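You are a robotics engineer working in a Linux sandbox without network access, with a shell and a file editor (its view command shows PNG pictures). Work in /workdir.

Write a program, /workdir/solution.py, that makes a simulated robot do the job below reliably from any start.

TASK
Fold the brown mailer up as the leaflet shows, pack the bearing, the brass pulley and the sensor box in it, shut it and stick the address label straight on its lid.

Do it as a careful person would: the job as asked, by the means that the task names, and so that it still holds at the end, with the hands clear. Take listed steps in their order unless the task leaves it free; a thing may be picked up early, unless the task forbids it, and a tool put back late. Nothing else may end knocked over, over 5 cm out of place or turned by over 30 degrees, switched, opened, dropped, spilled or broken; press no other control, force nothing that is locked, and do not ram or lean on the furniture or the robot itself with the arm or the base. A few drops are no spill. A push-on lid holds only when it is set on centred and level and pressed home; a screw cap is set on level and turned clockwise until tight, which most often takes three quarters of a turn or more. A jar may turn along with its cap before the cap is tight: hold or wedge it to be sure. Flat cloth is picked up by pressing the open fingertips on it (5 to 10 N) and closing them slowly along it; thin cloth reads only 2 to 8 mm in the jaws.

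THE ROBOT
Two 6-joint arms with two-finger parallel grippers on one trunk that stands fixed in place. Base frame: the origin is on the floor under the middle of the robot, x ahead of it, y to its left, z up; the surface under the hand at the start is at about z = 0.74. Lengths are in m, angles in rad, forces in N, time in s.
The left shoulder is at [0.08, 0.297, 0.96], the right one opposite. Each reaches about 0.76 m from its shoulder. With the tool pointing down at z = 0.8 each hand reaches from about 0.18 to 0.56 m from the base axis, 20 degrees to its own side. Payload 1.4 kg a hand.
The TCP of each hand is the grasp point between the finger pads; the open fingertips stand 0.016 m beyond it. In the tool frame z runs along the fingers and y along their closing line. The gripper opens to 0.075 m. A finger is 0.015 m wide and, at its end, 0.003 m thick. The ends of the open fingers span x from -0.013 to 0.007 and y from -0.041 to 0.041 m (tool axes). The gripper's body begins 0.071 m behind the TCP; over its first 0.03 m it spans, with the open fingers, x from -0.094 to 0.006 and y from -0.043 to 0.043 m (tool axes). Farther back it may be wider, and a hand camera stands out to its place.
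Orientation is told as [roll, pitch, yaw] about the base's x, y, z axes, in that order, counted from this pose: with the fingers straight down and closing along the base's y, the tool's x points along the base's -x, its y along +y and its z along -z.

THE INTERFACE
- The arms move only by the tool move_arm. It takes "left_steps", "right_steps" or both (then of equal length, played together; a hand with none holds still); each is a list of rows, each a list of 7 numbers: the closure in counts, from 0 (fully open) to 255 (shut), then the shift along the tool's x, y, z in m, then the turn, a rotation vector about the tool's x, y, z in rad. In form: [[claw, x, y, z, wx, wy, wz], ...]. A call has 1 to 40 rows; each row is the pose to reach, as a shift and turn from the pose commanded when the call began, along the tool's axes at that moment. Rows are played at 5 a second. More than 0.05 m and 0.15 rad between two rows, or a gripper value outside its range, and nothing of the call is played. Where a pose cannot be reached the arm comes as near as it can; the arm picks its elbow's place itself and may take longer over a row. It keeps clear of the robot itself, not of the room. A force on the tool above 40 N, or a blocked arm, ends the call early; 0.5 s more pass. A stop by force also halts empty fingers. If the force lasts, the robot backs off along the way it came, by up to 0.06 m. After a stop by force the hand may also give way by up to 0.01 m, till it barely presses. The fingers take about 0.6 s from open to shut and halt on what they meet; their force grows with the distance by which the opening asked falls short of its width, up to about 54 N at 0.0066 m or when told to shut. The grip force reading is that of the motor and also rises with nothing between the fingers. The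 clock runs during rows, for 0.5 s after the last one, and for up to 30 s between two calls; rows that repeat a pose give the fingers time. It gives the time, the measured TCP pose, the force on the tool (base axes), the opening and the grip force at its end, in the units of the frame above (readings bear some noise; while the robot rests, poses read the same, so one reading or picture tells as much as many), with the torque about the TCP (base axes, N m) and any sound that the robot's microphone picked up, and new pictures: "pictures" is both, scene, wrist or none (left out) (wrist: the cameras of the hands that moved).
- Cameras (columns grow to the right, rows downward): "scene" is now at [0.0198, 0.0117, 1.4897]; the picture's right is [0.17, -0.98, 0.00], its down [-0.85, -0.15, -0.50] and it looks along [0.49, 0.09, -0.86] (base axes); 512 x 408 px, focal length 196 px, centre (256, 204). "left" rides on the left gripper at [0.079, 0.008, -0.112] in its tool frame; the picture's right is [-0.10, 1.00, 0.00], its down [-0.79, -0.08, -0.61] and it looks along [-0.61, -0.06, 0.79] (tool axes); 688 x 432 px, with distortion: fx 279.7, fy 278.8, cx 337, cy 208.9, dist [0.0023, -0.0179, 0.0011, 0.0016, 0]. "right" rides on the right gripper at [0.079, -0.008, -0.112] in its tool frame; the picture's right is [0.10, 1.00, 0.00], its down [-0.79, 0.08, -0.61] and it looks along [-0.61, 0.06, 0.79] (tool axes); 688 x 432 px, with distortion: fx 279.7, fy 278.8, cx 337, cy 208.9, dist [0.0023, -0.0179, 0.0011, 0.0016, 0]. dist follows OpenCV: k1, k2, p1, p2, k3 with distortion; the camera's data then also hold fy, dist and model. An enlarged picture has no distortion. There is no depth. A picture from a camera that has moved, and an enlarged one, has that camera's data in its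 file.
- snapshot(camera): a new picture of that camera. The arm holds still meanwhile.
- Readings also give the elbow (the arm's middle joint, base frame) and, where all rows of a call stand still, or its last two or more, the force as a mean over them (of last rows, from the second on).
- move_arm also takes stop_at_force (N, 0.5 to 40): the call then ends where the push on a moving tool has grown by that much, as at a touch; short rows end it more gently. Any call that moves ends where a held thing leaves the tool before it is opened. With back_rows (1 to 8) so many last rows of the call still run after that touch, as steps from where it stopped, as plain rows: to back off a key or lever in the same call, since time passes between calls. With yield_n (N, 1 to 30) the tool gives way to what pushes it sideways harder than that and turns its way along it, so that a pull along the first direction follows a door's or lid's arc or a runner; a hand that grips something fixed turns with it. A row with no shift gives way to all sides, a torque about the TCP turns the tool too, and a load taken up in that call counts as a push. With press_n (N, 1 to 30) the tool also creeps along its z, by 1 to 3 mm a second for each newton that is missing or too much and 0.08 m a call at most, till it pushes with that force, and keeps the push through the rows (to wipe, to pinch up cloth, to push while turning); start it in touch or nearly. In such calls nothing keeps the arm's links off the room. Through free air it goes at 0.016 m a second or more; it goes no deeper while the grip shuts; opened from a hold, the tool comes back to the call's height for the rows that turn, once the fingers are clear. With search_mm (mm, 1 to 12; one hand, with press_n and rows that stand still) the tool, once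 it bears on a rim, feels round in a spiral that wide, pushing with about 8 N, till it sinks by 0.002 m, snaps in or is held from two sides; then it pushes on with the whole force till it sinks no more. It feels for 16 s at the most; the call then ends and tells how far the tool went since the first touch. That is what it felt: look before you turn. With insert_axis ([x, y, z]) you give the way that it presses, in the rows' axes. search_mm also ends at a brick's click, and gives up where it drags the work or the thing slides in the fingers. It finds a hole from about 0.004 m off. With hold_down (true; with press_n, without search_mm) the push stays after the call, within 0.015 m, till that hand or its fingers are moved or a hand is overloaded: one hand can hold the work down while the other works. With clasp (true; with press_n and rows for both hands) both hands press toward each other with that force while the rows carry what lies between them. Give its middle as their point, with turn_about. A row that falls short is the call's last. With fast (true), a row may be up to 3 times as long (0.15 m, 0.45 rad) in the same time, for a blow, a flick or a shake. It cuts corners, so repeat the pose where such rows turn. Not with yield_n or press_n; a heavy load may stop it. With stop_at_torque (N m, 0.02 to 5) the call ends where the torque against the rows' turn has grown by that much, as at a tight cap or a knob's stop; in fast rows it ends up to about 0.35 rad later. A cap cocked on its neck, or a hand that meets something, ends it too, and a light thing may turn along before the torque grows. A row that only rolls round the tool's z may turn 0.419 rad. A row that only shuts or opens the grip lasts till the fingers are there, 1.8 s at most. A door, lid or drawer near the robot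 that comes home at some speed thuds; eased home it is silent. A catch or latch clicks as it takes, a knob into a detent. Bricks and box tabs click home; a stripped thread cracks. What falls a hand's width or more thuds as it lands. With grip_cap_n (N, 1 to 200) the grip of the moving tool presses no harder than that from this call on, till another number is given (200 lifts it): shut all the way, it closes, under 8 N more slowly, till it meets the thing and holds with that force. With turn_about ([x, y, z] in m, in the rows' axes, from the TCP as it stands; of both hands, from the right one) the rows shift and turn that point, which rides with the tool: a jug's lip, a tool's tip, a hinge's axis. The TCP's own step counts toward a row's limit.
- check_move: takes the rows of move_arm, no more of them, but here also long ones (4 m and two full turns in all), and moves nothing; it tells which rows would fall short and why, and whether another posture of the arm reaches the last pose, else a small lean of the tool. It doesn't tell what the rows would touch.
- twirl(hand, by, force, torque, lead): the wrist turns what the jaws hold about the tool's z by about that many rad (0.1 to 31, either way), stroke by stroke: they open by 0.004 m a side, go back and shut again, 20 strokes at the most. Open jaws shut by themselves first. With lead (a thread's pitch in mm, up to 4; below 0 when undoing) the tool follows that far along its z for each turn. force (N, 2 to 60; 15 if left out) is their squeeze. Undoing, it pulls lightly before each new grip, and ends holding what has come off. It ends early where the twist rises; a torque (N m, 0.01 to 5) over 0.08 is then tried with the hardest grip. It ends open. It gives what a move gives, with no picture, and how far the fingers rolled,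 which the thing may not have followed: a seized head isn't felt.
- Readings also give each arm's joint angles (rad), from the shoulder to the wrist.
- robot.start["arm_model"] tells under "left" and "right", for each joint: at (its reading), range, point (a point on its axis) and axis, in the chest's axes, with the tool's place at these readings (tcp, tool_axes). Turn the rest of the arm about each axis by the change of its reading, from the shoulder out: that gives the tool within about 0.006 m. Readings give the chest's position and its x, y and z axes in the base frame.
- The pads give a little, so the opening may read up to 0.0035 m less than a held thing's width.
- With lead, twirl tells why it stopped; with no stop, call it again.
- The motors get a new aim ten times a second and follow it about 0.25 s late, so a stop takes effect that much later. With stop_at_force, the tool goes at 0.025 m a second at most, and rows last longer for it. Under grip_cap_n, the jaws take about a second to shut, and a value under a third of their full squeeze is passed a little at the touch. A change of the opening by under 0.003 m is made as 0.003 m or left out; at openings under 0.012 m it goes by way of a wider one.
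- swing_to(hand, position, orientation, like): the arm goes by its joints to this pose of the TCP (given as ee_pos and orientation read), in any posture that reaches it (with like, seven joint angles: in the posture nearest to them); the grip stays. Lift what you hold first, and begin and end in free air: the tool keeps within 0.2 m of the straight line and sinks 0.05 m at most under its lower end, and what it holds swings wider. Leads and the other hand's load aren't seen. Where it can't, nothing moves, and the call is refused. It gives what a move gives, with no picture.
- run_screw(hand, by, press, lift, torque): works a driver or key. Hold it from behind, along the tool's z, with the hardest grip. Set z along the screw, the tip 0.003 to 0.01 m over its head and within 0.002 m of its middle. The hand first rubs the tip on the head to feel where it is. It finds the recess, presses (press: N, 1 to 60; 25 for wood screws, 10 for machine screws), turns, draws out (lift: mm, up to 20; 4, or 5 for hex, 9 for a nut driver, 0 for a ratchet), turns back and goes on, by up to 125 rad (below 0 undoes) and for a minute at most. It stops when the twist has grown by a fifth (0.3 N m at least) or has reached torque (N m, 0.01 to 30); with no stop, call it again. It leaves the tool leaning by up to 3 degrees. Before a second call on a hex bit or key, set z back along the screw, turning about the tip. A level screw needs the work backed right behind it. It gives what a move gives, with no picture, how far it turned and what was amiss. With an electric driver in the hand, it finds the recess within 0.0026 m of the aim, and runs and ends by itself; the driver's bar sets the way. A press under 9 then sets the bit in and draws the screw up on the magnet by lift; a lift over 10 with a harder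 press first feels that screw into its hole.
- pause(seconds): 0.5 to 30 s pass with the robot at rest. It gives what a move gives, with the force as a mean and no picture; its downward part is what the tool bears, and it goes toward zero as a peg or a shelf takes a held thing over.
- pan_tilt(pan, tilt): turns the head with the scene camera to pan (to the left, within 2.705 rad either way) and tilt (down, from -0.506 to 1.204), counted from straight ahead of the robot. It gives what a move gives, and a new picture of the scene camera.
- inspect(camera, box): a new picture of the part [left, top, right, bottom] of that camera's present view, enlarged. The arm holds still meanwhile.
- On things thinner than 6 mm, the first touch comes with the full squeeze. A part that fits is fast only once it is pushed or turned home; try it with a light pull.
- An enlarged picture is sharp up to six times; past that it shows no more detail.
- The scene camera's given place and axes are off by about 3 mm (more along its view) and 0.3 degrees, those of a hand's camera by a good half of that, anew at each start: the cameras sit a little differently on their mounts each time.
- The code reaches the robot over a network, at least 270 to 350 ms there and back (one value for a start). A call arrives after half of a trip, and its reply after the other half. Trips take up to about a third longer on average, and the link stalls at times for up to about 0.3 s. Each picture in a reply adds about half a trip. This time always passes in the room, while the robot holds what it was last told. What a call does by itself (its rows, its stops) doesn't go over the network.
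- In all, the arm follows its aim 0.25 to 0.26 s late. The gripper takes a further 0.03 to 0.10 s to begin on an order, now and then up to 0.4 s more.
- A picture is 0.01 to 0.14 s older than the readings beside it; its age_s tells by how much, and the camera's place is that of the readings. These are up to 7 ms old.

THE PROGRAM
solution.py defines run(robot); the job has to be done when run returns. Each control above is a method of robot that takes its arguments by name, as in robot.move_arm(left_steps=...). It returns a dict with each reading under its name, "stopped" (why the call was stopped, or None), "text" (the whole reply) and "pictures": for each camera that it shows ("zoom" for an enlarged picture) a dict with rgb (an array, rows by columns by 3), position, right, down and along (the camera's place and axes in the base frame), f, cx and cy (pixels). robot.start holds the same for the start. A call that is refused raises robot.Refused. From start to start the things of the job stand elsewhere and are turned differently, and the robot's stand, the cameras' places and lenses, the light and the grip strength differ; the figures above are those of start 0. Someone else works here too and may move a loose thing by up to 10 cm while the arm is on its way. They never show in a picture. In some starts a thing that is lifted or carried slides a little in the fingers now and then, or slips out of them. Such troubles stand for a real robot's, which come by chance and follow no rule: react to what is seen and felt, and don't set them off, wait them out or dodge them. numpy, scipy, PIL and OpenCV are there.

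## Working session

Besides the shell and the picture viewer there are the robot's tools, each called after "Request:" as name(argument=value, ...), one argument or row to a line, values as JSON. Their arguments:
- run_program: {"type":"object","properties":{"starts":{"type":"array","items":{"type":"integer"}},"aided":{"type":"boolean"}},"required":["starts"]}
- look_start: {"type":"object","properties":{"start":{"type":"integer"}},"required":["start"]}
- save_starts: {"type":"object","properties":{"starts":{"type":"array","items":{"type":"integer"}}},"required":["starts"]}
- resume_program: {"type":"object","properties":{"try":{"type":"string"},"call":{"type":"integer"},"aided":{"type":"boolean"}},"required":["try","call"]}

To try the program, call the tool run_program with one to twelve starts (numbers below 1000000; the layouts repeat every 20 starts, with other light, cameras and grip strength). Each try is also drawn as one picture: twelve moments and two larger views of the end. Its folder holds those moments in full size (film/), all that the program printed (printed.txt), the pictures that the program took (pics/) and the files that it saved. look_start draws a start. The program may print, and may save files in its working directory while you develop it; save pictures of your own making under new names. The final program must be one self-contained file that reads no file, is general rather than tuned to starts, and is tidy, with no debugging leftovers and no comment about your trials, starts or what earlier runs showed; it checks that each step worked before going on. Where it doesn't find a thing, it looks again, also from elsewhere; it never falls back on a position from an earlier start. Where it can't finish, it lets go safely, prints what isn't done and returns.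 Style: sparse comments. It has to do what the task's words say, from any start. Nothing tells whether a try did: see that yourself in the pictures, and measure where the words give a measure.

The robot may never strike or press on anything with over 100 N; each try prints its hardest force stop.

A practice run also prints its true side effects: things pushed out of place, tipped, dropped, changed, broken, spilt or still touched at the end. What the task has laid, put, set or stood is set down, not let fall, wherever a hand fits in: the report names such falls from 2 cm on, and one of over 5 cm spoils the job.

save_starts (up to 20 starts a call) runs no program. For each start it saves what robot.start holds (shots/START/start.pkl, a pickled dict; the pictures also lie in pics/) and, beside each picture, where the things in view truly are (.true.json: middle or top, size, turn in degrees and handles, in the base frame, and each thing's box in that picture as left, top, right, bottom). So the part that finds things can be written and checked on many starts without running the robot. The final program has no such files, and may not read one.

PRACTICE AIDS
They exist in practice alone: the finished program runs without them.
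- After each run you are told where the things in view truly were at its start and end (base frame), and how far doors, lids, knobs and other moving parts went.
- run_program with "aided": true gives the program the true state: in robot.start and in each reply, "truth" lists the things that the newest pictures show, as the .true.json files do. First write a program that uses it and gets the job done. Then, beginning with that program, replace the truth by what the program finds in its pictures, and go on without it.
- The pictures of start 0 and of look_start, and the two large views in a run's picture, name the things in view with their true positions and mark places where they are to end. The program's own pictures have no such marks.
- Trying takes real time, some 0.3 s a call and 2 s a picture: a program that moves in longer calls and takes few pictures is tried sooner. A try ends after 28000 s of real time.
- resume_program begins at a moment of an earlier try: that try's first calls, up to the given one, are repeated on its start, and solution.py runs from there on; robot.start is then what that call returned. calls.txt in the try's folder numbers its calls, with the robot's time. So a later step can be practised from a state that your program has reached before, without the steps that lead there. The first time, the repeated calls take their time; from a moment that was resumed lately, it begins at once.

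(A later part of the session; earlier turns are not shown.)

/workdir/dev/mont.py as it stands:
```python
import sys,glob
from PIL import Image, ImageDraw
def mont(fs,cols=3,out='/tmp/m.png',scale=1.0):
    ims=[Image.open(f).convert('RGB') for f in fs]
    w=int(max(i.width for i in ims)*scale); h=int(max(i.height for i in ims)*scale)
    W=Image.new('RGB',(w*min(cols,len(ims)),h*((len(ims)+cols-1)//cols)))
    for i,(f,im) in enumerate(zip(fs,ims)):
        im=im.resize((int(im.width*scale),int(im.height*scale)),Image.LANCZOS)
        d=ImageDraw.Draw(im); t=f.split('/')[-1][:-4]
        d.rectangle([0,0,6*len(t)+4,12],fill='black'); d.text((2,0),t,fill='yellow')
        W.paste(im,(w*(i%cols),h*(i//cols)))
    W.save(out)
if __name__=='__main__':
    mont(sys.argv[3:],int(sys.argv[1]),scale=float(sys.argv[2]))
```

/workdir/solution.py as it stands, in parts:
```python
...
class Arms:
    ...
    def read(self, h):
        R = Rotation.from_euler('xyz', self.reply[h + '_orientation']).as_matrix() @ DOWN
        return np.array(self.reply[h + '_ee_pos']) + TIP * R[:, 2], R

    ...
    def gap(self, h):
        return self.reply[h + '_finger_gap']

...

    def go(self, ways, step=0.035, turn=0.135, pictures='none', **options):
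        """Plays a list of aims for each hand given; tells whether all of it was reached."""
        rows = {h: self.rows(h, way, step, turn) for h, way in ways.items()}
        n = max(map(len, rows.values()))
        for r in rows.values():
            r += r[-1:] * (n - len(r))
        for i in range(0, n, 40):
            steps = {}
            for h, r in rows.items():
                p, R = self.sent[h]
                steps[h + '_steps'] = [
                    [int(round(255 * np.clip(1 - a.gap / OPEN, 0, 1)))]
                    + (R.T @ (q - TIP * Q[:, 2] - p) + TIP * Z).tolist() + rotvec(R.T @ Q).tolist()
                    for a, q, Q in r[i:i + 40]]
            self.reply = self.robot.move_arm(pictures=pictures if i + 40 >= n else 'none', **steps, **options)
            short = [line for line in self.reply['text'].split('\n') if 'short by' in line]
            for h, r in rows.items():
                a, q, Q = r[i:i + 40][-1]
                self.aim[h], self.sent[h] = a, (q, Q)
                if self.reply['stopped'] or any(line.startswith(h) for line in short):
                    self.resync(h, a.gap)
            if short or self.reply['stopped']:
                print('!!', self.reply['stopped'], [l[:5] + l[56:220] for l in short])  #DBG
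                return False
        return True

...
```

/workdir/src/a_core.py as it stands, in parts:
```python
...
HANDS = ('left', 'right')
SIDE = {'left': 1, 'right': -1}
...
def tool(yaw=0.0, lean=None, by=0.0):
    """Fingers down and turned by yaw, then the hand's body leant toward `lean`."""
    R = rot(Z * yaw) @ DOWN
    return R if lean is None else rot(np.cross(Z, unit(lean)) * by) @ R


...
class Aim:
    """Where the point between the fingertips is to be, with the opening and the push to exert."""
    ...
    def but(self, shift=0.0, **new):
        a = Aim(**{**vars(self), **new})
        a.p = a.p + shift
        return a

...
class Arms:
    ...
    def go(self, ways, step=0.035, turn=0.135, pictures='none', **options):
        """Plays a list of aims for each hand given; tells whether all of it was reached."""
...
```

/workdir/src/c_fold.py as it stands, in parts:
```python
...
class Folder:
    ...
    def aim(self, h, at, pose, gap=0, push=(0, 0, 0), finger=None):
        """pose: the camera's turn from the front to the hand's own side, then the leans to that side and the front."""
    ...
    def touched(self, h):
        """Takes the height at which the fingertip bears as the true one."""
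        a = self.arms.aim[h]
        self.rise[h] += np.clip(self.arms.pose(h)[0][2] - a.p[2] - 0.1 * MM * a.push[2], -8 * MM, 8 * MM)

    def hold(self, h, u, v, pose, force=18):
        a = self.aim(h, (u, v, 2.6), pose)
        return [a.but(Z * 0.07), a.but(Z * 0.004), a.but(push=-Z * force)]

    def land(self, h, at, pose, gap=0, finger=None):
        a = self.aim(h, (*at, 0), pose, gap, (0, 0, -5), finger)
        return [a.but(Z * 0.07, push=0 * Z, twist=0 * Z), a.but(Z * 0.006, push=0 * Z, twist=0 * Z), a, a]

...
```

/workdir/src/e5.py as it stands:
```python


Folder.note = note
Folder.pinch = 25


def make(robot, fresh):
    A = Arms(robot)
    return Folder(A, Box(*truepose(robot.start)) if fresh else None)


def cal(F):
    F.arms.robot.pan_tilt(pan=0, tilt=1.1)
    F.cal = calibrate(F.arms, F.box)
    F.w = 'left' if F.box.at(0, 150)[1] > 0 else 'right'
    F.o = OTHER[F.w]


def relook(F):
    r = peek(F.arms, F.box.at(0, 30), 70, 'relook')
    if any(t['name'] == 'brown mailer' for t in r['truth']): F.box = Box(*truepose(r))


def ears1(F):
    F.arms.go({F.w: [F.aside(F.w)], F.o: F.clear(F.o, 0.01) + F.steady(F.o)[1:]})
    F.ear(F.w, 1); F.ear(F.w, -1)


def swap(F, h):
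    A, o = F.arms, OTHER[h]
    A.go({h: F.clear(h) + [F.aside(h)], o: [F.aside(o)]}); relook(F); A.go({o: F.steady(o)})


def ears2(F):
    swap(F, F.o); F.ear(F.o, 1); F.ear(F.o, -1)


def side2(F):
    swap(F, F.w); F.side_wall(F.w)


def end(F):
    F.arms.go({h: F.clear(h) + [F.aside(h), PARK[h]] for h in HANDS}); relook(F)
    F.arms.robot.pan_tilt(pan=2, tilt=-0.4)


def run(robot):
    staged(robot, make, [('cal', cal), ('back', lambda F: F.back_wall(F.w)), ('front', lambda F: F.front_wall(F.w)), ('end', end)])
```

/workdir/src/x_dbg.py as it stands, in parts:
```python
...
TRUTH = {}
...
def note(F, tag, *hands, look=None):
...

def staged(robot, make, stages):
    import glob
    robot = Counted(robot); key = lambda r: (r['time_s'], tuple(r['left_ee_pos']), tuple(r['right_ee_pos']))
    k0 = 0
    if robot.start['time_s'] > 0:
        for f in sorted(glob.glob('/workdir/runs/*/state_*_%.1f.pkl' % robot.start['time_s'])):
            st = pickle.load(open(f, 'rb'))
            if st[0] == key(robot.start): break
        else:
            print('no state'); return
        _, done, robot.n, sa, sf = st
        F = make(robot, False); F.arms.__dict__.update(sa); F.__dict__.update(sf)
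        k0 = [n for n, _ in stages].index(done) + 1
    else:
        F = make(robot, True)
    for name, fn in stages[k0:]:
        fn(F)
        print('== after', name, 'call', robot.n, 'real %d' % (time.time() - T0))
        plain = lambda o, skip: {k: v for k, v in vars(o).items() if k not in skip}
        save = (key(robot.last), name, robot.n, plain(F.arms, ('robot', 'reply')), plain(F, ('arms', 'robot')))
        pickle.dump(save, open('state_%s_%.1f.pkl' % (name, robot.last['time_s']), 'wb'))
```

Request:
run_program(
  starts=[1,15],
  aided=true,
)

```text
start 1: the program crashed; ended at 12 s after 4 calls; force stops 0; side effects: none; picture: runs/021_start1/film.png
truly, at the start (base frame, m): brown mailer middle [0.371, -0.027, 0.741], turned -99.0 degrees; bearing middle [0.399, 0.262, 0.749], turned -117.0 degrees; brown mailer inside top [0.375, -0.028, 0.743], turned -99.0 degrees; brass pulley middle [0.486, 0.278, 0.753], turned -111.0 degrees; sensor box middle [0.547, 0.114, 0.753], turned 149.0 degrees; address label middle [0.46, -0.329, 0.815], turned -91.0 degrees; brown mailer right front ear middle [0.278, -0.121, 0.741], turned to -0.0 degrees (shut 90.0, open 0.0); brown mailer right outer wall middle [0.353, -0.141, 0.741], turned to -0.0 degrees (shut 90.0, open 0.0); brown mailer right wall top middle [0.348, -0.17, 0.741], turned to -0.0 degrees (shut 90.0, open 0.0); brown mailer front wall middle [0.294, -0.015, 0.741], turned to 0.0 degrees (shut 90.0, open 0.0); brown mailer right inner wall middle [0.343, -0.199, 0.741], turned to -0.0 degrees (shut 90.0, open 0.0); brown mailer right back ear middle [0.43, -0.145, 0.741], turned to 0.0 degrees (shut 90.0, open 0.0); brown mailer left front ear middle [0.313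, 0.091, 0.741], turned to -0.0 degrees (shut 90.0, open 0.0); brown mailer back wall middle [0.448, -0.04, 0.741], turned to -0.0 degrees (shut 90.0, open 0.0); brown mailer left inner wall middle [0.399, 0.144, 0.741], turned to -0.0 degrees (shut 90.0, open 0.0); brown mailer left wall top middle [0.394, 0.116, 0.741], turned to -0.0 degrees (shut 90.0, open 0.0)
truly, at the end (base frame, m): brown mailer middle [0.371, -0.027, 0.741], turned -99.0 degrees; bearing middle [0.399, 0.262, 0.749], turned -117.0 degrees; brown mailer inside top [0.375, -0.028, 0.743], turned -99.0 degrees; brass pulley middle [0.486, 0.278, 0.753], turned -111.0 degrees; sensor box middle [0.547, 0.114, 0.753], turned 149.0 degrees; address label middle [0.46, -0.329, 0.815], turned -91.0 degrees; brown mailer right outer wall middle [0.353, -0.141, 0.741], turned to -0.0 degrees (shut 90.0, open 0.0); brown mailer right wall top middle [0.348, -0.17, 0.741], turned to -0.0 degrees (shut 90.0, open 0.0); brown mailer left outer wall middle [0.389, 0.086, 0.741], turned to -0.0 degrees (shut 90.0, open 0.0); brown mailer left wall top middle [0.394, 0.116, 0.741], turned to -0.0 degrees (shut 90.0, open 0.0); brown mailer right inner wall middle [0.343, -0.199, 0.741], turned to -0.0 degrees (shut 90.0, open 0.0); brown mailer left front ear middle [0.313, 0.091, 0.741], turned to -0.0 degrees (shut 90.0, open 0.0); brown mailer right back ear middle [0.43, -0.145, 0.741], turned to 0.0 degrees (shut 90.0, open 0.0); brown mailer left inner wall middle [0.399, 0.144, 0.741], turned to -0.0 degrees (shut 90.0, open 0.0); brown mailer right front ear middle [0.278, -0.121, 0.741], turned to -0.0 degrees (shut 90.0, open 0.0); brown mailer left back ear middle [0.464, 0.066, 0.741], turned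 to 0.0 degrees (shut 90.0, open 0.0)
truly, parts that move: brown mailer right front ear turns from 90 (shut) to 0 (open) degrees: -0 at the start, -0 to -0 on the way, -0 at the end; brown mailer right outer wall turns from 90 (shut) to 0 (open) degrees: -0 at the start, -0 to -0 on the way, -0 at the end; brown mailer right wall top turns from 90 (shut) to 0 (open) degrees: -0 at the start, -0 to -0 on the way, -0 at the end; brown mailer front wall turns from 90 (shut) to 0 (open) degrees: 0 at the start, 0 to 0 on the way, 0 at the end; brown mailer right inner wall turns from 90 (shut) to 0 (open) degrees: -0 at the start, -0 to -0 on the way, -0 at the end; brown mailer right back ear turns from 90 (shut) to 0 (open) degrees: 0 at the start, 0 to 0 on the way, 0 at the end; brown mailer left front ear turns from 90 (shut) to 0 (open) degrees: -0 at the start, -0 to -0 on the way, -0 at the end; brown mailer back wall turns from 90 (shut) to 0 (open) degrees: -0 at the start, -0 to -0 on the way, -0 at the end
Traceback (most recent call last):
  File "solution.py", line 711, in run
    staged(robot, make, [('cal', cal), ('back', lambda F: F.back_wall(F.w)), ('front', lambda F: F.front_wall(F.w)), ('end', end)])
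    ~~~~~~^^^^^^^^^^^^^^^^^^^^^^^^^^^^^^^^^^^^^^^^^^^^^^^^^^^^^^^^^^^^^^^^^^^^^^^^^^^^^^^^^^^^^^^^^^^^^^^^^^^^^^^^^^^^^^^^^^^^^^^^^
  File "solution.py", line 663, in staged
    pickle.dump(save, open('state_%s_%.1f.pkl' % (name, robot.last['time_s']), 'wb'))
    ~~~~~~~~~~~^^^^^^^^^^^^^^^^^^^^^^^^^^^^^^^^^^^^^^^^^^^^^^^^^^^^^^^^^^^^^^^^^^^^^^
_pickle.PicklingError: Can't pickle <class '<run_path>.Aim'>: import of module '<run_path>' failed

start 15: the program crashed; ended at 12 s after 4 calls; force stops 0; side effects: none; picture: runs/021_start15/film.png
truly, at the start (base frame, m): brown mailer middle [0.376, -0.045, 0.741], turned -72.0 degrees; bearing middle [0.571, 0.165, 0.749], turned -95.0 degrees; brown mailer inside top [0.38, -0.043, 0.743], turned -72.0 degrees; brass pulley middle [0.432, 0.278, 0.753], turned -55.0 degrees; sensor box middle [0.386, 0.443, 0.753], turned 29.0 degrees; address label middle [0.444, -0.347, 0.815], turned -67.0 degrees; brown mailer left inner wall middle [0.323, 0.121, 0.741], turned to -0.0 degrees (shut 90.0, open 0.0); brown mailer front wall middle [0.302, -0.068, 0.741], turned to 0.0 degrees (shut 90.0, open 0.0); brown mailer left wall top middle [0.332, 0.093, 0.741], turned to -0.0 degrees (shut 90.0, open 0.0); brown mailer left front ear middle [0.271, 0.034, 0.741], turned to -0.0 degrees (shut 90.0, open 0.0); brown mailer left back ear middle [0.416, 0.081, 0.741], turned to 0.0 degrees (shut 90.0, open 0.0); brown mailer left outer wall middle [0.341, 0.065, 0.741], turned to -0.0 degrees (shut 90.0, open 0.0); brown mailer left lid wing middle [0.495, 0.095, 0.741], turned to 0.0 degrees (shut 90.0, open 0.0); brown mailer right front ear middle [0.336, -0.17, 0.741], turned to -0.0 degrees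 (shut 90.0, open 0.0); brown mailer right outer wall middle [0.412, -0.154, 0.741], turned to -0.0 degrees (shut 90.0, open 0.0); brown mailer back wall middle [0.451, -0.021, 0.741], turned to -0.0 degrees (shut 90.0, open 0.0)
truly, at the end (base frame, m): brown mailer middle [0.376, -0.045, 0.741], turned -72.0 degrees; bearing middle [0.571, 0.165, 0.749], turned -95.0 degrees; brown mailer inside top [0.38, -0.043, 0.743], turned -72.0 degrees; brass pulley middle [0.432, 0.278, 0.753], turned -55.0 degrees; address label middle [0.444, -0.347, 0.815], turned -67.0 degrees; brown mailer left outer wall middle [0.341, 0.065, 0.741], turned to -0.0 degrees (shut 90.0, open 0.0); brown mailer left wall top middle [0.332, 0.093, 0.741], turned to -0.0 degrees (shut 90.0, open 0.0); brown mailer right outer wall middle [0.412, -0.154, 0.741], turned to -0.0 degrees (shut 90.0, open 0.0); brown mailer left back ear middle [0.416, 0.081, 0.741], turned to 0.0 degrees (shut 90.0, open 0.0); brown mailer right front ear middle [0.336, -0.17, 0.741], turned to -0.0 degrees (shut 90.0, open 0.0); brown mailer left inner wall middle [0.323, 0.121, 0.741], turned to -0.0 degrees (shut 90.0, open 0.0); brown mailer right wall top middle [0.421, -0.182, 0.741], turned to -0.0 degrees (shut 90.0, open 0.0); brown mailer right inner wall middle [0.43, -0.21, 0.741], turned to -0.0 degrees (shut 90.0, open 0.0); brown mailer front wall middle [0.302, -0.068, 0.741], turned to 0.0 degrees (shut 90.0, open 0.0); brown mailer right back ear middle [0.482, -0.123, 0.741], turned to 0.0 degrees (shut 90.0, open 0.0); brown mailer left front ear middle [0.271, 0.034, 0.741], turned to -0.0 degrees (shut 90.0, open 0.0)
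truly, parts that move: brown mailer left inner wall turns from 90 (shut) to 0 (open) degrees: -0 at the start, -0 to -0 on the way, -0 at the end; brown mailer front wall turns from 90 (shut) to 0 (open) degrees: 0 at the start, 0 to 0 on the way, 0 at the end; brown mailer left wall top turns from 90 (shut) to 0 (open) degrees: -0 at the start, -0 to -0 on the way, -0 at the end; brown mailer left front ear turns from 90 (shut) to 0 (open) degrees: -0 at the start, -0 to -0 on the way, -0 at the end; brown mailer left back ear turns from 90 (shut) to 0 (open) degrees: 0 at the start, 0 to 0 on the way, 0 at the end; brown mailer left outer wall turns from 90 (shut) to 0 (open) degrees: -0 at the start, -0 to -0 on the way, -0 at the end; brown mailer left lid wing turns from 90 (shut) to 0 (open) degrees: 0 at the start, 0 to 0 on the way, 0 at the end; brown mailer right front ear turns from 90 (shut) to 0 (open) degrees: -0 at the start, -0 to -0 on the way, -0 at the end
Traceback (most recent call last):
  File "solution.py", line 711, in run
    staged(robot, make, [('cal', cal), ('back', lambda F: F.back_wall(F.w)), ('front', lambda F: F.front_wall(F.w)), ('end', end)])
    ~~~~~~^^^^^^^^^^^^^^^^^^^^^^^^^^^^^^^^^^^^^^^^^^^^^^^^^^^^^^^^^^^^^^^^^^^^^^^^^^^^^^^^^^^^^^^^^^^^^^^^^^^^^^^^^^^^^^^^^^^^^^^^^
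  File "solution.py", line 663, in staged
    pickle.dump(save, open('state_%s_%.1f.pkl' % (name, robot.last['time_s']), 'wb'))
    ~~~~~~~~~~~^^^^^^^^^^^^^^^^^^^^^^^^^^^^^^^^^^^^^^^^^^^^^^^^^^^^^^^^^^^^^^^^^^^^^^
_pickle.PicklingError: Can't pickle <class '<run_path>.Aim'>: import of module '<run_path>' failed
```

```bash
cd /workdir; ./lg 021
```

```text
## /workdir/runs/021_start1/log.txt
left 3 [ 0.05 -1.42 2.43 -2.77 -1.3 0.1 ] [-0.9 -0.5 0. ]
right 3 [-0.52 2.75 -3.82 3.97 -0.96 -2.33] [1.4 0.5 0.3]
== after cal call 4 real 30
## /workdir/runs/021_start15/log.txt
left 3 [ 0.58 -0.11 -0.19 0.22 1.65 0.07] [ 1.1 -1.6 0.2]
right 3 [ 0.98 -1.6 1.82 -1.91 -1.48 -1.64] [0.5 0.1 0.1]
== after cal call 4 real 30
```

```bash
cd /workdir; python3 - <<'E'
s=open('src/x_dbg.py').read()
s=s.replace("def staged(robot, make, stages):","""class Pk(pickle.Pickler):
    def persistent_id(self, o):
        return o.__name__ if isinstance(o, type) and o.__module__ == Pk.__module__ else None

    def reducer_override(self, o):
        if type(o).__module__ == Pk.__module__ and not isinstance(o, type):
            return type(o).__new__, (type(o),), vars(o)
        return NotImplemented


class Upk(pickle.Unpickler):
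    def persistent_load(self, name):
        return globals()[name]


def staged(robot, make, stages):
    try:
        staged_(robot, make, stages)
    except Exception:
        import traceback; print(traceback.format_exc()[-900:])
    robot.pan_tilt(pan=2.5, tilt=-0.5)


def staged_(robot, make, stages):""")
s=s.replace("st = pickle.load(open(f, 'rb'))","st = Upk(open(f, 'rb')).load()")
s=s.replace("pickle.dump(save, open('state_%s_%.1f.pkl' % (name, robot.last['time_s']), 'wb'))","with open('state_%s_%.1f.pkl' % (name, robot.last['time_s']), 'wb') as f: Pk(f).dump(save)")
open('src/x_dbg.py','w').write(s)
E
sed -i '/pan=2, tilt=-0.4/d' src/e5.py; ./mk e5; cd /tmp; cat > /tmp/t.py <<'E'
import runpy,io,sys
g=runpy.run_path('/workdir/solution.py'); f=io.BytesIO(); g['Pk'](f).dump([g['PARK'],g['Box']((1,2),3)]); f.seek(0); print(vars(g['Upk'](f).load()[1]),file=sys.stderr)
E
python3 /tmp/t.py
```

```text
{'centre': array([1.  , 2.  , 0.74]), 'yaw': 3, 'R': array([[-0.9899925 , -0.14112001,  0.        ],
       [ 0.14112001, -0.9899925 ,  0.        ],
       [ 0.        ,  0.        ,  1.        ]]), 'u': array([-0.9899925 ,  0.14112001,  0.        ]), 'v': array([-0.14112001, -0.9899925 ,  0.        ])}
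```

Request:
run_program(
  starts=[1],
  aided=true,
)

```text
start 1: the program ran to its end; ended at 36 s after 17 calls; force stops 0; side effects: spares box is still touched; picture: runs/022_start1/film.png
truly, at the start (base frame, m): brown mailer middle [0.371, -0.027, 0.741], turned -99.0 degrees; bearing middle [0.399, 0.262, 0.749], turned -117.0 degrees; brown mailer inside top [0.375, -0.028, 0.743], turned -99.0 degrees; brass pulley middle [0.486, 0.278, 0.753], turned -111.0 degrees; sensor box middle [0.547, 0.114, 0.753], turned 149.0 degrees; address label middle [0.46, -0.329, 0.815], turned -91.0 degrees; brown mailer right front ear middle [0.278, -0.121, 0.741], turned to -0.0 degrees (shut 90.0, open 0.0); brown mailer right outer wall middle [0.353, -0.141, 0.741], turned to -0.0 degrees (shut 90.0, open 0.0); brown mailer right wall top middle [0.348, -0.17, 0.741], turned to -0.0 degrees (shut 90.0, open 0.0); brown mailer front wall middle [0.294, -0.015, 0.741], turned to 0.0 degrees (shut 90.0, open 0.0); brown mailer right inner wall middle [0.343, -0.199, 0.741], turned to -0.0 degrees (shut 90.0, open 0.0); brown mailer right back ear middle [0.43, -0.145, 0.741], turned to 0.0 degrees (shut 90.0, open 0.0); brown mailer left front ear middle [0.313, 0.091, 0.741], turned to -0.0 degrees (shut 90.0, open 0.0); brown mailer back wall middle [0.448, -0.04, 0.741], turned to -0.0 degrees (shut 90.0, open 0.0); brown mailer left inner wall middle [0.399, 0.144, 0.741], turned to -0.0 degrees (shut 90.0, open 0.0); brown mailer left wall top middle [0.394, 0.116, 0.741], turned to -0.0 degrees (shut 90.0, open 0.0)
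truly, at the end (base frame, m): brown mailer middle [0.372, -0.027, 0.741], turned -98.0 degrees; brown mailer inside top [0.376, -0.028, 0.743], turned -98.0 degrees; brass pulley middle [0.486, 0.278, 0.753], turned -111.0 degrees; sensor box middle [0.547, 0.114, 0.753], turned 149.0 degrees; address label middle [0.46, -0.329, 0.815], turned -91.0 degrees; brown mailer left outer wall middle [0.389, 0.087, 0.742], turned to 0.1 degrees (shut 90.0, open 0.0); brown mailer left front ear middle [0.312, 0.09, 0.742], turned to 0.1 degrees (shut 90.0, open 0.0); brown mailer left wall top middle [0.394, 0.116, 0.742], turned to -0.0 degrees (shut 90.0, open 0.0); brown mailer left back ear middle [0.464, 0.068, 0.742], turned to 0.0 degrees (shut 90.0, open 0.0); brown mailer front wall middle [0.295, -0.016, 0.742], turned to 0.1 degrees (shut 90.0, open 0.0); brown mailer left inner wall middle [0.398, 0.145, 0.742], turned to -0.0 degrees (shut 90.0, open 0.0); brown mailer back wall middle [0.449, -0.039, 0.742], turned to 0.0 degrees (shut 90.0, open 0.0); brown mailer right back ear middle [0.432, -0.144, 0.742], turned to 0.0 degrees (shut 90.0, open 0.0); brown mailer right outer wall middle [0.355, -0.141, 0.742], turned to 0.1 degrees (shut 90.0, open 0.0); brown mailer left lid wing middle [0.54, 0.045, 0.742], turned to 0.0 degrees (shut 90.0, open 0.0); brown mailer right wall top middle [0.351, -0.17, 0.742], turned to -0.0 degrees (shut 90.0, open 0.0)
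truly, parts that move: brown mailer right front ear turns from 90 (shut) to 0 (open) degrees: -0 at the start, -0 to -0 on the way, 0 at the end; brown mailer right outer wall turns from 90 (shut) to 0 (open) degrees: -0 at the start, -0 to 0.1 on the way, 0.1 at the end; brown mailer right wall top turns from 90 (shut) to 0 (open) degrees: -0 at the start, -0 to -0 on the way, -0 at the end; brown mailer front wall turns from 90 (shut) to 0 (open) degrees: 0 at the start, 0 to 0.1 on the way, 0.1 at the end; brown mailer right inner wall turns from 90 (shut) to 0 (open) degrees: -0 at the start, -0 to -0 on the way, -0 at the end; brown mailer right back ear turns from 90 (shut) to 0 (open) degrees: 0 at the start, 0 to 0 on the way, 0 at the end; brown mailer left front ear turns from 90 (shut) to 0 (open) degrees: -0 at the start, -0 to 0.1 on the way, 0.1 at the end; brown mailer back wall turns from 90 (shut) to 0 (open) degrees: -0 at the start, -0 to -0 on the way, 0 at the end
```

```bash
cd /workdir; ./lg 022
```

```text
## /workdir/runs/022_start1/log.txt
left 3 [-0.06 -1.48 2.56 -2.84 -1.36 0.16] [-1.4 -0.4 -0.1]
right 3 [-0.61 2.71 -3.71 3.92 -0.97 -2.25] [1. 0.3 0.2]
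== after cal call 4 real 28
 5 [15] landed: r [117 147 -1] err [ 1 -9 -5] gap 36 rise -4.0 l [ 67 -11 3] err [ 7 -6 -1] gap 0 rise 0.0
 6 [18] wing lifted: r [ 73 158 29] err [-21 1 0] gap 36 l [ 67 -11 3] err [ 7 -6 -1] gap 0
 | [0.372, -0.027, 0.741] yaw -98.0 tilt 0
 9 [22] wing pinched: r [ 75 156 23] err [-2 -1 0] gap 0 l [ 67 -11 3] err [ 7 -6 -1] gap 0
 | [0.372, -0.027, 0.741] yaw -98.0 tilt 0
 11 [25] wall 88: r [83 69 71] err [ 6 -31 -13] gap 0 l [ 67 -11 3] err [ 7 -6 -1] gap 0
 | [0.372, -0.027, 0.741] yaw -98.0 tilt 0
 13 [28] wall 143: r [101 -32 50] err [ 24 -35 -28] gap 0 l [ 67 -11 3] err [ 7 -6 -1] gap 0
 | [0.372, -0.027, 0.741] yaw -98.0 tilt 0
 15 [32] released: r [ 79 56 143] err [ 2 -2 -2] gap 30 l [ 67 -11 3] err [ 7 -6 -1] gap 0
 | [0.372, -0.027, 0.741] yaw -98.0 tilt 0
== after back call 16 real 85
Traceback (most recent call last):
 File "solution.py", line 660, in staged
 staged_(robot, make, stages)
 ~~~~~~~^^^^^^^^^^^^^^^^^^^^^
 File "solution.py", line 685, in staged_
 save = (key(robot.last), name, robot.n, plain(F.arms, ('robot', 'reply')), plain(F, ('arms', 'robot')))
 ~~~^^^^^^^^^^^^
 File "solution.py", line 668, in <lambda>
 robot = Counted(robot); key = lambda r: (r['time_s'], tuple(r['left_ee_pos']), tuple(r['right_ee_pos']))
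 ~^^^^^^^^^^
KeyError: 'time_s'
```

```bash
cd /workdir; sed -i 's/save = (key(robot.last), name/save = (key(F.arms.reply), name/; s/% (name, robot.last\[.time_s.\])/% (name, F.arms.reply["time_s"])/' src/x_dbg.py
python3 - <<'E'
s=open('/workdir/src/x_dbg.py').read()
s=s.replace("        fn(F)\n","        fn(F)\n        if robot.last is not F.arms.reply: F.arms.reply = robot.pause(seconds=0.5)\n")
s+='''

def tipzoom(A, h):
    c = (340, 175)
    A.robot.inspect(camera=h, box=[c[0] - 110, c[1] - 70, c[0] + 110, c[1] + 68])
'''
open('/workdir/src/x_dbg.py','w').write(s)
E
cat > src/e6.py <<'E'
exec(open('/workdir/src/e5.py').read())


def test(F):
    A, h, o = F.arms, F.w, F.o
    A.go({o: F.hold(o, 60, -5, (75, 35, 12))})
    for k, (out, gap, down) in enumerate(((10, 36, 2.5), (4, 70, 5), (0, 0, 4))):
        pose = (0, out, 32)
        fin = X if gap else None
        A.go({h: F.land(h, (136, 165), pose, gap, fin)}); F.note('touch', h); F.touched(h); F.note('landed', h)
        e = 122 + (0 if gap else 2.5)
        for f in (3, 6):
            A.go({h: [F.aim(h, (e, 165, 0), pose, gap, (-f - 0.7 * down, 0, -down), fin)] * 2}); F.note('push %d' % f, h)
        tipzoom(A, h)
        A.go({h: [F.aim(h, (e, 165, 0), pose, gap, (-5, 0, -1), fin)] + [F.aim(h, (e, 165, z), pose, gap, (-4, 0, 0), fin) for z in (2, 5, 8)]}); F.note('up', h, look=(77, 160))
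        tipzoom(A, h)
        A.go({h: [F.aim(h, (e + 10, 165, 20), pose, gap)]})


def run(robot):
    staged(robot, make, [('cal', cal), ('test', test)])
E
./mk e6
```

```text
(no output)
```

Request:
resume_program(
  try="022_start1",
  call=4,
  aided=true,
)

```text
start 1: the program ran to its end; ended at 14 s after 1 calls; force stops 0; side effects: none; picture: runs/023_start1/film.png
truly, at the start (base frame, m): brown mailer middle [0.371, -0.027, 0.741], turned -99.0 degrees; bearing middle [0.399, 0.262, 0.749], turned -117.0 degrees; brown mailer inside top [0.375, -0.028, 0.743], turned -99.0 degrees; brass pulley middle [0.486, 0.278, 0.753], turned -111.0 degrees; sensor box middle [0.547, 0.114, 0.753], turned 149.0 degrees; address label middle [0.46, -0.329, 0.815], turned -91.0 degrees; brown mailer right front ear middle [0.278, -0.121, 0.741], turned to -0.0 degrees (shut 90.0, open 0.0); brown mailer right outer wall middle [0.353, -0.141, 0.741], turned to -0.0 degrees (shut 90.0, open 0.0); brown mailer right wall top middle [0.348, -0.17, 0.741], turned to -0.0 degrees (shut 90.0, open 0.0); brown mailer front wall middle [0.294, -0.015, 0.741], turned to 0.0 degrees (shut 90.0, open 0.0); brown mailer right inner wall middle [0.343, -0.199, 0.741], turned to -0.0 degrees (shut 90.0, open 0.0); brown mailer right back ear middle [0.43, -0.145, 0.741], turned to 0.0 degrees (shut 90.0, open 0.0); brown mailer left front ear middle [0.313, 0.091, 0.741], turned to -0.0 degrees (shut 90.0, open 0.0); brown mailer back wall middle [0.448, -0.04, 0.741], turned to -0.0 degrees (shut 90.0, open 0.0); brown mailer left inner wall middle [0.399, 0.144, 0.741], turned to -0.0 degrees (shut 90.0, open 0.0); brown mailer left wall top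 middle [0.394, 0.116, 0.741], turned to -0.0 degrees (shut 90.0, open 0.0)
truly, at the end (base frame, m): brown mailer middle [0.371, -0.027, 0.741], turned -99.0 degrees; brown mailer inside top [0.375, -0.028, 0.743], turned -99.0 degrees; brass pulley middle [0.486, 0.278, 0.753], turned -111.0 degrees; sensor box middle [0.547, 0.114, 0.753], turned 149.0 degrees; address label middle [0.46, -0.329, 0.815], turned -91.0 degrees; brown mailer right outer wall middle [0.353, -0.141, 0.741], turned to -0.0 degrees (shut 90.0, open 0.0); brown mailer right wall top middle [0.348, -0.17, 0.741], turned to -0.0 degrees (shut 90.0, open 0.0); brown mailer left outer wall middle [0.389, 0.086, 0.741], turned to -0.0 degrees (shut 90.0, open 0.0); brown mailer left wall top middle [0.394, 0.116, 0.741], turned to -0.0 degrees (shut 90.0, open 0.0); brown mailer right inner wall middle [0.343, -0.199, 0.741], turned to -0.0 degrees (shut 90.0, open 0.0); brown mailer right back ear middle [0.43, -0.145, 0.741], turned to 0.0 degrees (shut 90.0, open 0.0); brown mailer left front ear middle [0.313, 0.091, 0.741], turned to -0.0 degrees (shut 90.0, open 0.0); brown mailer left inner wall middle [0.399, 0.144, 0.741], turned to -0.0 degrees (shut 90.0, open 0.0); brown mailer right front ear middle [0.278, -0.121, 0.741], turned to -0.0 degrees (shut 90.0, open 0.0); brown mailer left back ear middle [0.464, 0.066, 0.741], turned to 0.0 degrees (shut 90.0, open 0.0); brown mailer front wall middle [0.294, -0.015, 0.741], turned to 0.0 degrees (shut 90.0, open 0.0)
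truly, parts that move: brown mailer right front ear turns from 90 (shut) to 0 (open) degrees: -0 at the start, -0 to -0 on the way, -0 at the end; brown mailer right outer wall turns from 90 (shut) to 0 (open) degrees: -0 at the start, -0 to -0 on the way, -0 at the end; brown mailer right wall top turns from 90 (shut) to 0 (open) degrees: -0 at the start, -0 to -0 on the way, -0 at the end; brown mailer front wall turns from 90 (shut) to 0 (open) degrees: 0 at the start, 0 to 0 on the way, 0 at the end; brown mailer right inner wall turns from 90 (shut) to 0 (open) degrees: -0 at the start, -0 to -0 on the way, -0 at the end; brown mailer right back ear turns from 90 (shut) to 0 (open) degrees: 0 at the start, 0 to 0 on the way, 0 at the end; brown mailer left front ear turns from 90 (shut) to 0 (open) degrees: -0 at the start, -0 to -0 on the way, -0 at the end; brown mailer back wall turns from 90 (shut) to 0 (open) degrees: -0 at the start, -0 to -0 on the way, -0 at the end
```

```bash
cd /workdir; ./lg 023; python3 dev/mont.py 3 0.75 $(grep -l '"f": [0-9]*\.[0-9]*' runs/023*/pics/*zoom.json | sed 's/json/png/')
```

```text
## /workdir/runs/023_start1/log.txt
no stategrep: runs/023*/pics/*zoom.json: No such file or directory
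Traceback (most recent call last):
  File "/workdir/dev/mont.py", line 14, in <module>
    mont(sys.argv[3:],int(sys.argv[1]),scale=float(sys.argv[2]))
    ~~~~^^^^^^^^^^^^^^^^^^^^^^^^^^^^^^^^^^^^^^^^^^^^^^^^^^^^^^^^
  File "/workdir/dev/mont.py", line 5, in mont
    w=int(max(i.width for i in ims)*scale); h=int(max(i.height for i in ims)*scale)
          ~~~^^^^^^^^^^^^^^^^^^^^^^
ValueError: max() iterable argument is empty
```

```bash
cd /workdir; ls runs/022_start1 runs/023_start1; head -6 runs/022_start1/calls.txt; cat runs/023_start1/calls.txt runs/023_start1/printed.txt; python3 - <<'E'
s=open('/workdir/src/x_dbg.py').read()
a=s.index("        for f in sorted(glob.glob("); b=s.index("        _, done, robot.n")
s=s[:a]+'''        flat = lambda k: np.r_[k[0] / 200, k[1], k[2]]
        files = [f for f in sorted(glob.glob('/workdir/runs/*_%s/state_*.pkl' % os.getcwd().split('_')[-1]), reverse=True)
                 if abs(float(f[:-4].split('_')[-1]) - robot.start['time_s']) < 3] or sorted(glob.glob('/workdir/runs/*/state_*.pkl'), reverse=True)[:40]
        d, st = min(((np.linalg.norm(flat(s[0]) - flat(key(robot.start))), s) for s in (Upk(open(f, 'rb')).load() for f in files)), key=lambda x: x[0])
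        print('resumed', st[1], 'mismatch %.4f' % d, robot.start['time_s'], st[0][0])
'''+s[b:]
s=s.replace("    import glob\n","    import glob, os\n")
s=s.replace("""    robot.pan_tilt(pan=2.5, tilt=-0.5)""","""    try:
        A = TRUTH['F'].arms
        if TRUTH.get('park', True):
            A.go({h: [A.aim[h].but(push=0 * Z, twist=0 * Z), A.aim[h].but(Z * 0.08, push=0 * Z, twist=0 * Z), Aim([0.3, 0.56 * SIDE[h], 1.02], tool(0, -X - Y * SIDE[h], 0.9), 0.03)] for h in HANDS}, step=0.048, turn=0.145)
    except Exception as e:
        print(e)
    robot.pan_tilt(pan=2.5, tilt=-0.5)""")
s=s.replace("    for name, fn in stages[k0:]:\n","    TRUTH['F'] = F\n    for name, fn in stages[k0:]:\n")
open('/workdir/src/x_dbg.py','w').write(s)
E
./mk e6
```

```text
runs/022_start1:
calls.txt
film
film.png
log.txt
pics
printed.txt
solution.py
state_cal_10.5.pkl

runs/023_start1:
calls.txt
film
film.png
log.txt
pics
printed.txt
solution.py
1 1.5 s pan_tilt
2 3.6 s move_arm
3 7.8 s move_arm
4 10.5 s move_arm
5 15.1 s move_arm
6 18.1 s move_arm
1 1.5 s pan_tilt
2 3.6 s move_arm
3 7.8 s move_arm
4 10.5 s move_arm
5 14.0 s pan_tilt
```

Request:
resume_program(
  try="022_start1",
  call=4,
  aided=true,
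)

```text
start 1: the program ran to its end; ended at 14 s after 1 calls; force stops 0; side effects: none; picture: runs/024_start1/film.png
truly, at the start (base frame, m): brown mailer middle [0.371, -0.027, 0.741], turned -99.0 degrees; bearing middle [0.399, 0.262, 0.749], turned -117.0 degrees; brown mailer inside top [0.375, -0.028, 0.743], turned -99.0 degrees; brass pulley middle [0.486, 0.278, 0.753], turned -111.0 degrees; sensor box middle [0.547, 0.114, 0.753], turned 149.0 degrees; address label middle [0.46, -0.329, 0.815], turned -91.0 degrees; brown mailer right front ear middle [0.278, -0.121, 0.741], turned to -0.0 degrees (shut 90.0, open 0.0); brown mailer right outer wall middle [0.353, -0.141, 0.741], turned to -0.0 degrees (shut 90.0, open 0.0); brown mailer right wall top middle [0.348, -0.17, 0.741], turned to -0.0 degrees (shut 90.0, open 0.0); brown mailer front wall middle [0.294, -0.015, 0.741], turned to 0.0 degrees (shut 90.0, open 0.0); brown mailer right inner wall middle [0.343, -0.199, 0.741], turned to -0.0 degrees (shut 90.0, open 0.0); brown mailer right back ear middle [0.43, -0.145, 0.741], turned to 0.0 degrees (shut 90.0, open 0.0); brown mailer left front ear middle [0.313, 0.091, 0.741], turned to -0.0 degrees (shut 90.0, open 0.0); brown mailer back wall middle [0.448, -0.04, 0.741], turned to -0.0 degrees (shut 90.0, open 0.0); brown mailer left inner wall middle [0.399, 0.144, 0.741], turned to -0.0 degrees (shut 90.0, open 0.0); brown mailer left wall top middle [0.394, 0.116, 0.741], turned to -0.0 degrees (shut 90.0, open 0.0)
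truly, at the end (base frame, m): brown mailer middle [0.371, -0.027, 0.741], turned -99.0 degrees; brown mailer inside top [0.375, -0.028, 0.743], turned -99.0 degrees; brass pulley middle [0.486, 0.278, 0.753], turned -111.0 degrees; sensor box middle [0.547, 0.114, 0.753], turned 149.0 degrees; address label middle [0.46, -0.329, 0.815], turned -91.0 degrees; brown mailer right outer wall middle [0.353, -0.141, 0.741], turned to -0.0 degrees (shut 90.0, open 0.0); brown mailer right wall top middle [0.348, -0.17, 0.741], turned to -0.0 degrees (shut 90.0, open 0.0); brown mailer left outer wall middle [0.389, 0.086, 0.741], turned to -0.0 degrees (shut 90.0, open 0.0); brown mailer left wall top middle [0.394, 0.116, 0.741], turned to -0.0 degrees (shut 90.0, open 0.0); brown mailer right inner wall middle [0.343, -0.199, 0.741], turned to -0.0 degrees (shut 90.0, open 0.0); brown mailer right back ear middle [0.43, -0.145, 0.741], turned to 0.0 degrees (shut 90.0, open 0.0); brown mailer left front ear middle [0.313, 0.091, 0.741], turned to -0.0 degrees (shut 90.0, open 0.0); brown mailer left inner wall middle [0.399, 0.144, 0.741], turned to -0.0 degrees (shut 90.0, open 0.0); brown mailer right front ear middle [0.278, -0.121, 0.741], turned to -0.0 degrees (shut 90.0, open 0.0); brown mailer left back ear middle [0.464, 0.066, 0.741], turned to 0.0 degrees (shut 90.0, open 0.0); brown mailer front wall middle [0.294, -0.015, 0.741], turned to 0.0 degrees (shut 90.0, open 0.0)
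truly, parts that move: brown mailer right front ear turns from 90 (shut) to 0 (open) degrees: -0 at the start, -0 to -0 on the way, -0 at the end; brown mailer right outer wall turns from 90 (shut) to 0 (open) degrees: -0 at the start, -0 to -0 on the way, -0 at the end; brown mailer right wall top turns from 90 (shut) to 0 (open) degrees: -0 at the start, -0 to -0 on the way, -0 at the end; brown mailer front wall turns from 90 (shut) to 0 (open) degrees: 0 at the start, 0 to 0 on the way, 0 at the end; brown mailer right inner wall turns from 90 (shut) to 0 (open) degrees: -0 at the start, -0 to -0 on the way, -0 at the end; brown mailer right back ear turns from 90 (shut) to 0 (open) degrees: 0 at the start, 0 to 0 on the way, 0 at the end; brown mailer left front ear turns from 90 (shut) to 0 (open) degrees: -0 at the start, -0 to -0 on the way, -0 at the end; brown mailer back wall turns from 90 (shut) to 0 (open) degrees: -0 at the start, -0 to -0 on the way, -0 at the end
```

```bash
cd /workdir; ./lg 024; python3 dev/mont.py 3 0.75 runs/024*/pics/*zoom.png
```

```text
## /workdir/runs/024_start1/log.txt
 flat(key(robot.start))), s) for s in (Upk(open(f, 'rb')).load() for f in files)), key=lambda x: x[0])
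 ~~~^^^^^^^^^^^^^^^^^^^^^^^^^^^^^^^^^^^^^^^^^^^^^^^^^^^^^^^^^^^^^^^^^^^^^^^^^^^^^^^^^^^^^^^^^^^^^^^^^^^^^^^^^^^^^^^^^^^^^^^^^^^^^^^^^^^^
 File "solution.py", line 680, in <genexpr>
 d, st = min(((np.linalg.norm(flat(s[0]) - flat(key(robot.start))), s) for s in (Upk(open(f, 'rb')).load() for f in files)), key=lambda x: x[0])
 ^^^^^^^^^^^^^^^^^^^^^^^^^^^^^^^^^^^^^^^^^^
 File "solution.py", line 680, in <genexpr>
 d, st = min(((np.linalg.norm(flat(s[0]) - flat(key(robot.start))), s) for s in (Upk(open(f, 'rb')).load() for f in files)), key=lambda x: x[0])
 ~~~~~~~~~~~~~~~~~~~~~~~^^
EOFError: Ran out of input

'F'Traceback (most recent call last):
  File "/workdir/dev/mont.py", line 14, in <module>
    mont(sys.argv[3:],int(sys.argv[1]),scale=float(sys.argv[2]))
    ~~~~^^^^^^^^^^^^^^^^^^^^^^^^^^^^^^^^^^^^^^^^^^^^^^^^^^^^^^^^
  File "/workdir/dev/mont.py", line 4, in mont
    ims=[Image.open(f).convert('RGB') for f in fs]
         ~~~~~~~~~~^^^
    fp = builtins.open(filename, "rb")
FileNotFoundError: [Errno 2] No such file or directory: 'runs/024*/pics/*zoom.png'
```

```bash
cd /workdir; find runs -name 'state_*.pkl' -size -1k -delete; find runs -name 'state_*.pkl' -size 0 -delete; rm -f runs/021*/state*; cat > dev/fake.py <<'E'
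import pickle,sys,os,runpy,numpy as np,json
from scipy.spatial.transform import Rotation as Rot
D=np.diag([-1.,1,-1])
class Fake:
    class Refused(Exception): pass
    def __init__(s,n):
        s.start=pickle.load(open(f'/workdir/shots/{n}/start.pkl','rb')); s.r=dict(s.start)
        T={}
        for c in ('scene','left','right'):
            for t in json.load(open(f'/workdir/shots/{n}/pics/000_{c}.true.json'))['things']: T.setdefault(t['name'],t)
        s.start['truth']=s.r['truth']=list(T.values()); s.r['text']=''; s.r['stopped']=None
        s.r['pictures']=dict(s.r['pictures'],zoom=s.r['pictures']['scene'])
    def out(s,t): s.r=dict(s.r,time_s=s.r['time_s']+t); return s.r
    def move_arm(s,**k):
        n=0; s.r=dict(s.r)
        for h in('left','right'):
            rows=k.get(h+'_steps')
            if not rows: continue
            json.dumps(rows); n=len(rows); assert n<=40; a=np.vstack([np.zeros(7),rows]); assert np.isfinite(a).all()
            assert np.linalg.norm(np.diff(a[:,1:4],axis=0),axis=1).max()<=0.05
            R=Rot.from_euler('xyz',s.r[h+'_orientation']).as_matrix()@D
            s.r[h+'_ee_pos']=(s.r[h+'_ee_pos']+R@a[-1,1:4]).tolist()
            s.r[h+'_orientation']=Rot.from_matrix(R@Rot.from_rotvec(a[-1,4:]).as_matrix()@D).as_euler('xyz').tolist()
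            s.r[h+'_finger_gap']=0.075*(1-a[-1,0]/255)
        return s.out(n/5+0.9)
    def swing_to(s,hand,position,orientation,**k):
        s.r=dict(s.r); s.r[hand+'_ee_pos']=position; s.r[hand+'_orientation']=orientation; return s.out(2)
    def __getattr__(s,name): return lambda **k: s.out(0.5)
os.makedirs('/tmp/fake_start1',exist_ok=True); os.chdir('/tmp/fake_start1')
out=sys.stdout
runpy.run_path('/workdir/solution.py')['run'](Fake(int(sys.argv[1]) if len(sys.argv)>1 else 1))
sys.stdout.flush(); t=open('log.txt').read()
print(t[t.index('File')-50:] if 'File "' in t else 'smoke ok: '+[l for l in t.split('\n') if l][-1],file=out)
E
echo 'python3 dev/fake.py' >> mk; ./mk e6; ls runs/*/state*
```

```text
smoke ok: == after test call 30 real 3
runs/022_start1/state_cal_10.5.pkl
```

Request:
resume_program(
  try="022_start1",
  call=4,
  aided=true,
)

```text
start 1: the program ran to its end; ended at 55 s after 28 calls; force stops 1, the hardest at 40 N; side effects: none; picture: runs/025_start1/film.png
truly, at the start (base frame, m): brown mailer middle [0.371, -0.027, 0.741], turned -99.0 degrees; bearing middle [0.399, 0.262, 0.749], turned -117.0 degrees; brown mailer inside top [0.375, -0.028, 0.743], turned -99.0 degrees; brass pulley middle [0.486, 0.278, 0.753], turned -111.0 degrees; sensor box middle [0.547, 0.114, 0.753], turned 149.0 degrees; address label middle [0.46, -0.329, 0.815], turned -91.0 degrees; brown mailer right front ear middle [0.278, -0.121, 0.741], turned to -0.0 degrees (shut 90.0, open 0.0); brown mailer right outer wall middle [0.353, -0.141, 0.741], turned to -0.0 degrees (shut 90.0, open 0.0); brown mailer right wall top middle [0.348, -0.17, 0.741], turned to -0.0 degrees (shut 90.0, open 0.0); brown mailer front wall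 middle [0.294, -0.015, 0.741], turned to 0.0 degrees (shut 90.0, open 0.0); brown mailer right inner wall middle [0.343, -0.199, 0.741], turned to -0.0 degrees (shut 90.0, open 0.0); brown mailer right back ear middle [0.43, -0.145, 0.741], turned to 0.0 degrees (shut 90.0, open 0.0); brown mailer left front ear middle [0.313, 0.091, 0.741], turned to -0.0 degrees (shut 90.0, open 0.0); brown mailer back wall middle [0.448, -0.04, 0.741], turned to -0.0 degrees (shut 90.0, open 0.0); brown mailer left inner wall middle [0.399, 0.144, 0.741], turned to -0.0 degrees (shut 90.0, open 0.0); brown mailer left wall top middle [0.394, 0.116, 0.741], turned to -0.0 degrees (shut 90.0, open 0.0)
truly, at the end (base frame, m): brown mailer middle [0.375, -0.015, 0.741], turned -91.0 degrees; brown mailer inside top [0.379, -0.015, 0.743], turned -91.0 degrees; brass pulley middle [0.486, 0.278, 0.753], turned -111.0 degrees; sensor box middle [0.547, 0.13, 0.753], turned 163.0 degrees; address label middle [0.46, -0.329, 0.815], turned -91.0 degrees; label feeder middle [0.504, -0.33, 0.777], turned -91.0 degrees; brown mailer right inner wall middle [0.372, -0.189, 0.742], turned to -0.0 degrees (shut 90.0, open 0.0)
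truly, parts that move: brown mailer right front ear turns from 90 (shut) to 0 (open) degrees: -0 at the start, -0 to -0 on the way, -0 at the end; brown mailer right outer wall turns from 90 (shut) to 0 (open) degrees: -0 at the start, -0 to -0 on the way, -0 at the end; brown mailer right wall top turns from 90 (shut) to 0 (open) degrees: -0 at the start, -0 to -0 on the way, 0 at the end; brown mailer front wall turns from 90 (shut) to 0 (open) degrees: 0 at the start, 0 to 0.1 on the way, 0.1 at the end; brown mailer right inner wall turns from 90 (shut) to 0 (open) degrees: -0 at the start, -0 to -0 on the way, -0 at the end; brown mailer right back ear turns from 90 (shut) to 0 (open) degrees: 0 at the start, 0 to 0.1 on the way, 0.1 at the end; brown mailer left front ear turns from 90 (shut) to 0 (open) degrees: -0 at the start, -0 to -0 on the way, 0 at the end; brown mailer back wall turns from 90 (shut) to 0 (open) degrees: -0 at the start, -0 to -0 on the way, 0 at the end
```

```bash
cd /workdir; ./lg 025; python3 dev/mont.py 3 0.75 runs/025*/pics/*zoom.png
```

```text
## /workdir/runs/025_start1/log.txt
resumed cal mismatch 0.0004 10.5 10.5
!! stopped in row 12 (right hand): the force on the tool passed its limit at 40 N (the readings are from after the stop); the commanded pose is now the measured one []
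 6 [18] touch: r [120 156 0] err [0 0 0] gap 36
 6 [18] landed: r [120 156 0] err [0 0 0] gap 36 rise 0.0
 7 [19] push 3: r [ 74 162 6] err [-30 -3 3] gap 36
 8 [21] push 6: r [ 54 163 12] err [-50 -1 8] gap 36
 10 [23] up: r [ 74 165 13] err [-30 1 2] gap 36
 | [0.371, -0.017, 0.742] yaw -95.0 tilt 0
 15 [28] touch: r [103 159 -1] err [ 2 -6 -4] gap 70
 15 [28] landed: r [103 159 -1] err [ 2 -6 -4] gap 70 rise -3.7
 16 [30] push 3: r [ 76 157 0] err [-11 -7 1] gap 70
 17 [31] push 6: r [ 68 157 1] err [-19 -8 2] gap 70
 19 [34] up: r [ 63 165 8] err [-24 1 1] gap 70
 | [0.372, -0.017, 0.741] yaw -94.0 tilt 0
 23 [39] touch: r [138 160 -3] err [ 2 -5 -1] gap 0
 23 [39] landed: r [138 160 -3] err [ 2 -5 -1] gap 0 rise -4.1
 24 [40] push 3: r [ 96 160 -2] err [-28 -5 1] gap 0
 25 [41] push 6: r [ 71 161 2] err [-53 -4 5] gap 0
 27 [44] up: r [ 94 165 5] err [-30 0 -1] gap 0
 | [0.375, -0.015, 0.741] yaw -91.0 tilt 0
== after test call 30 real 96
```

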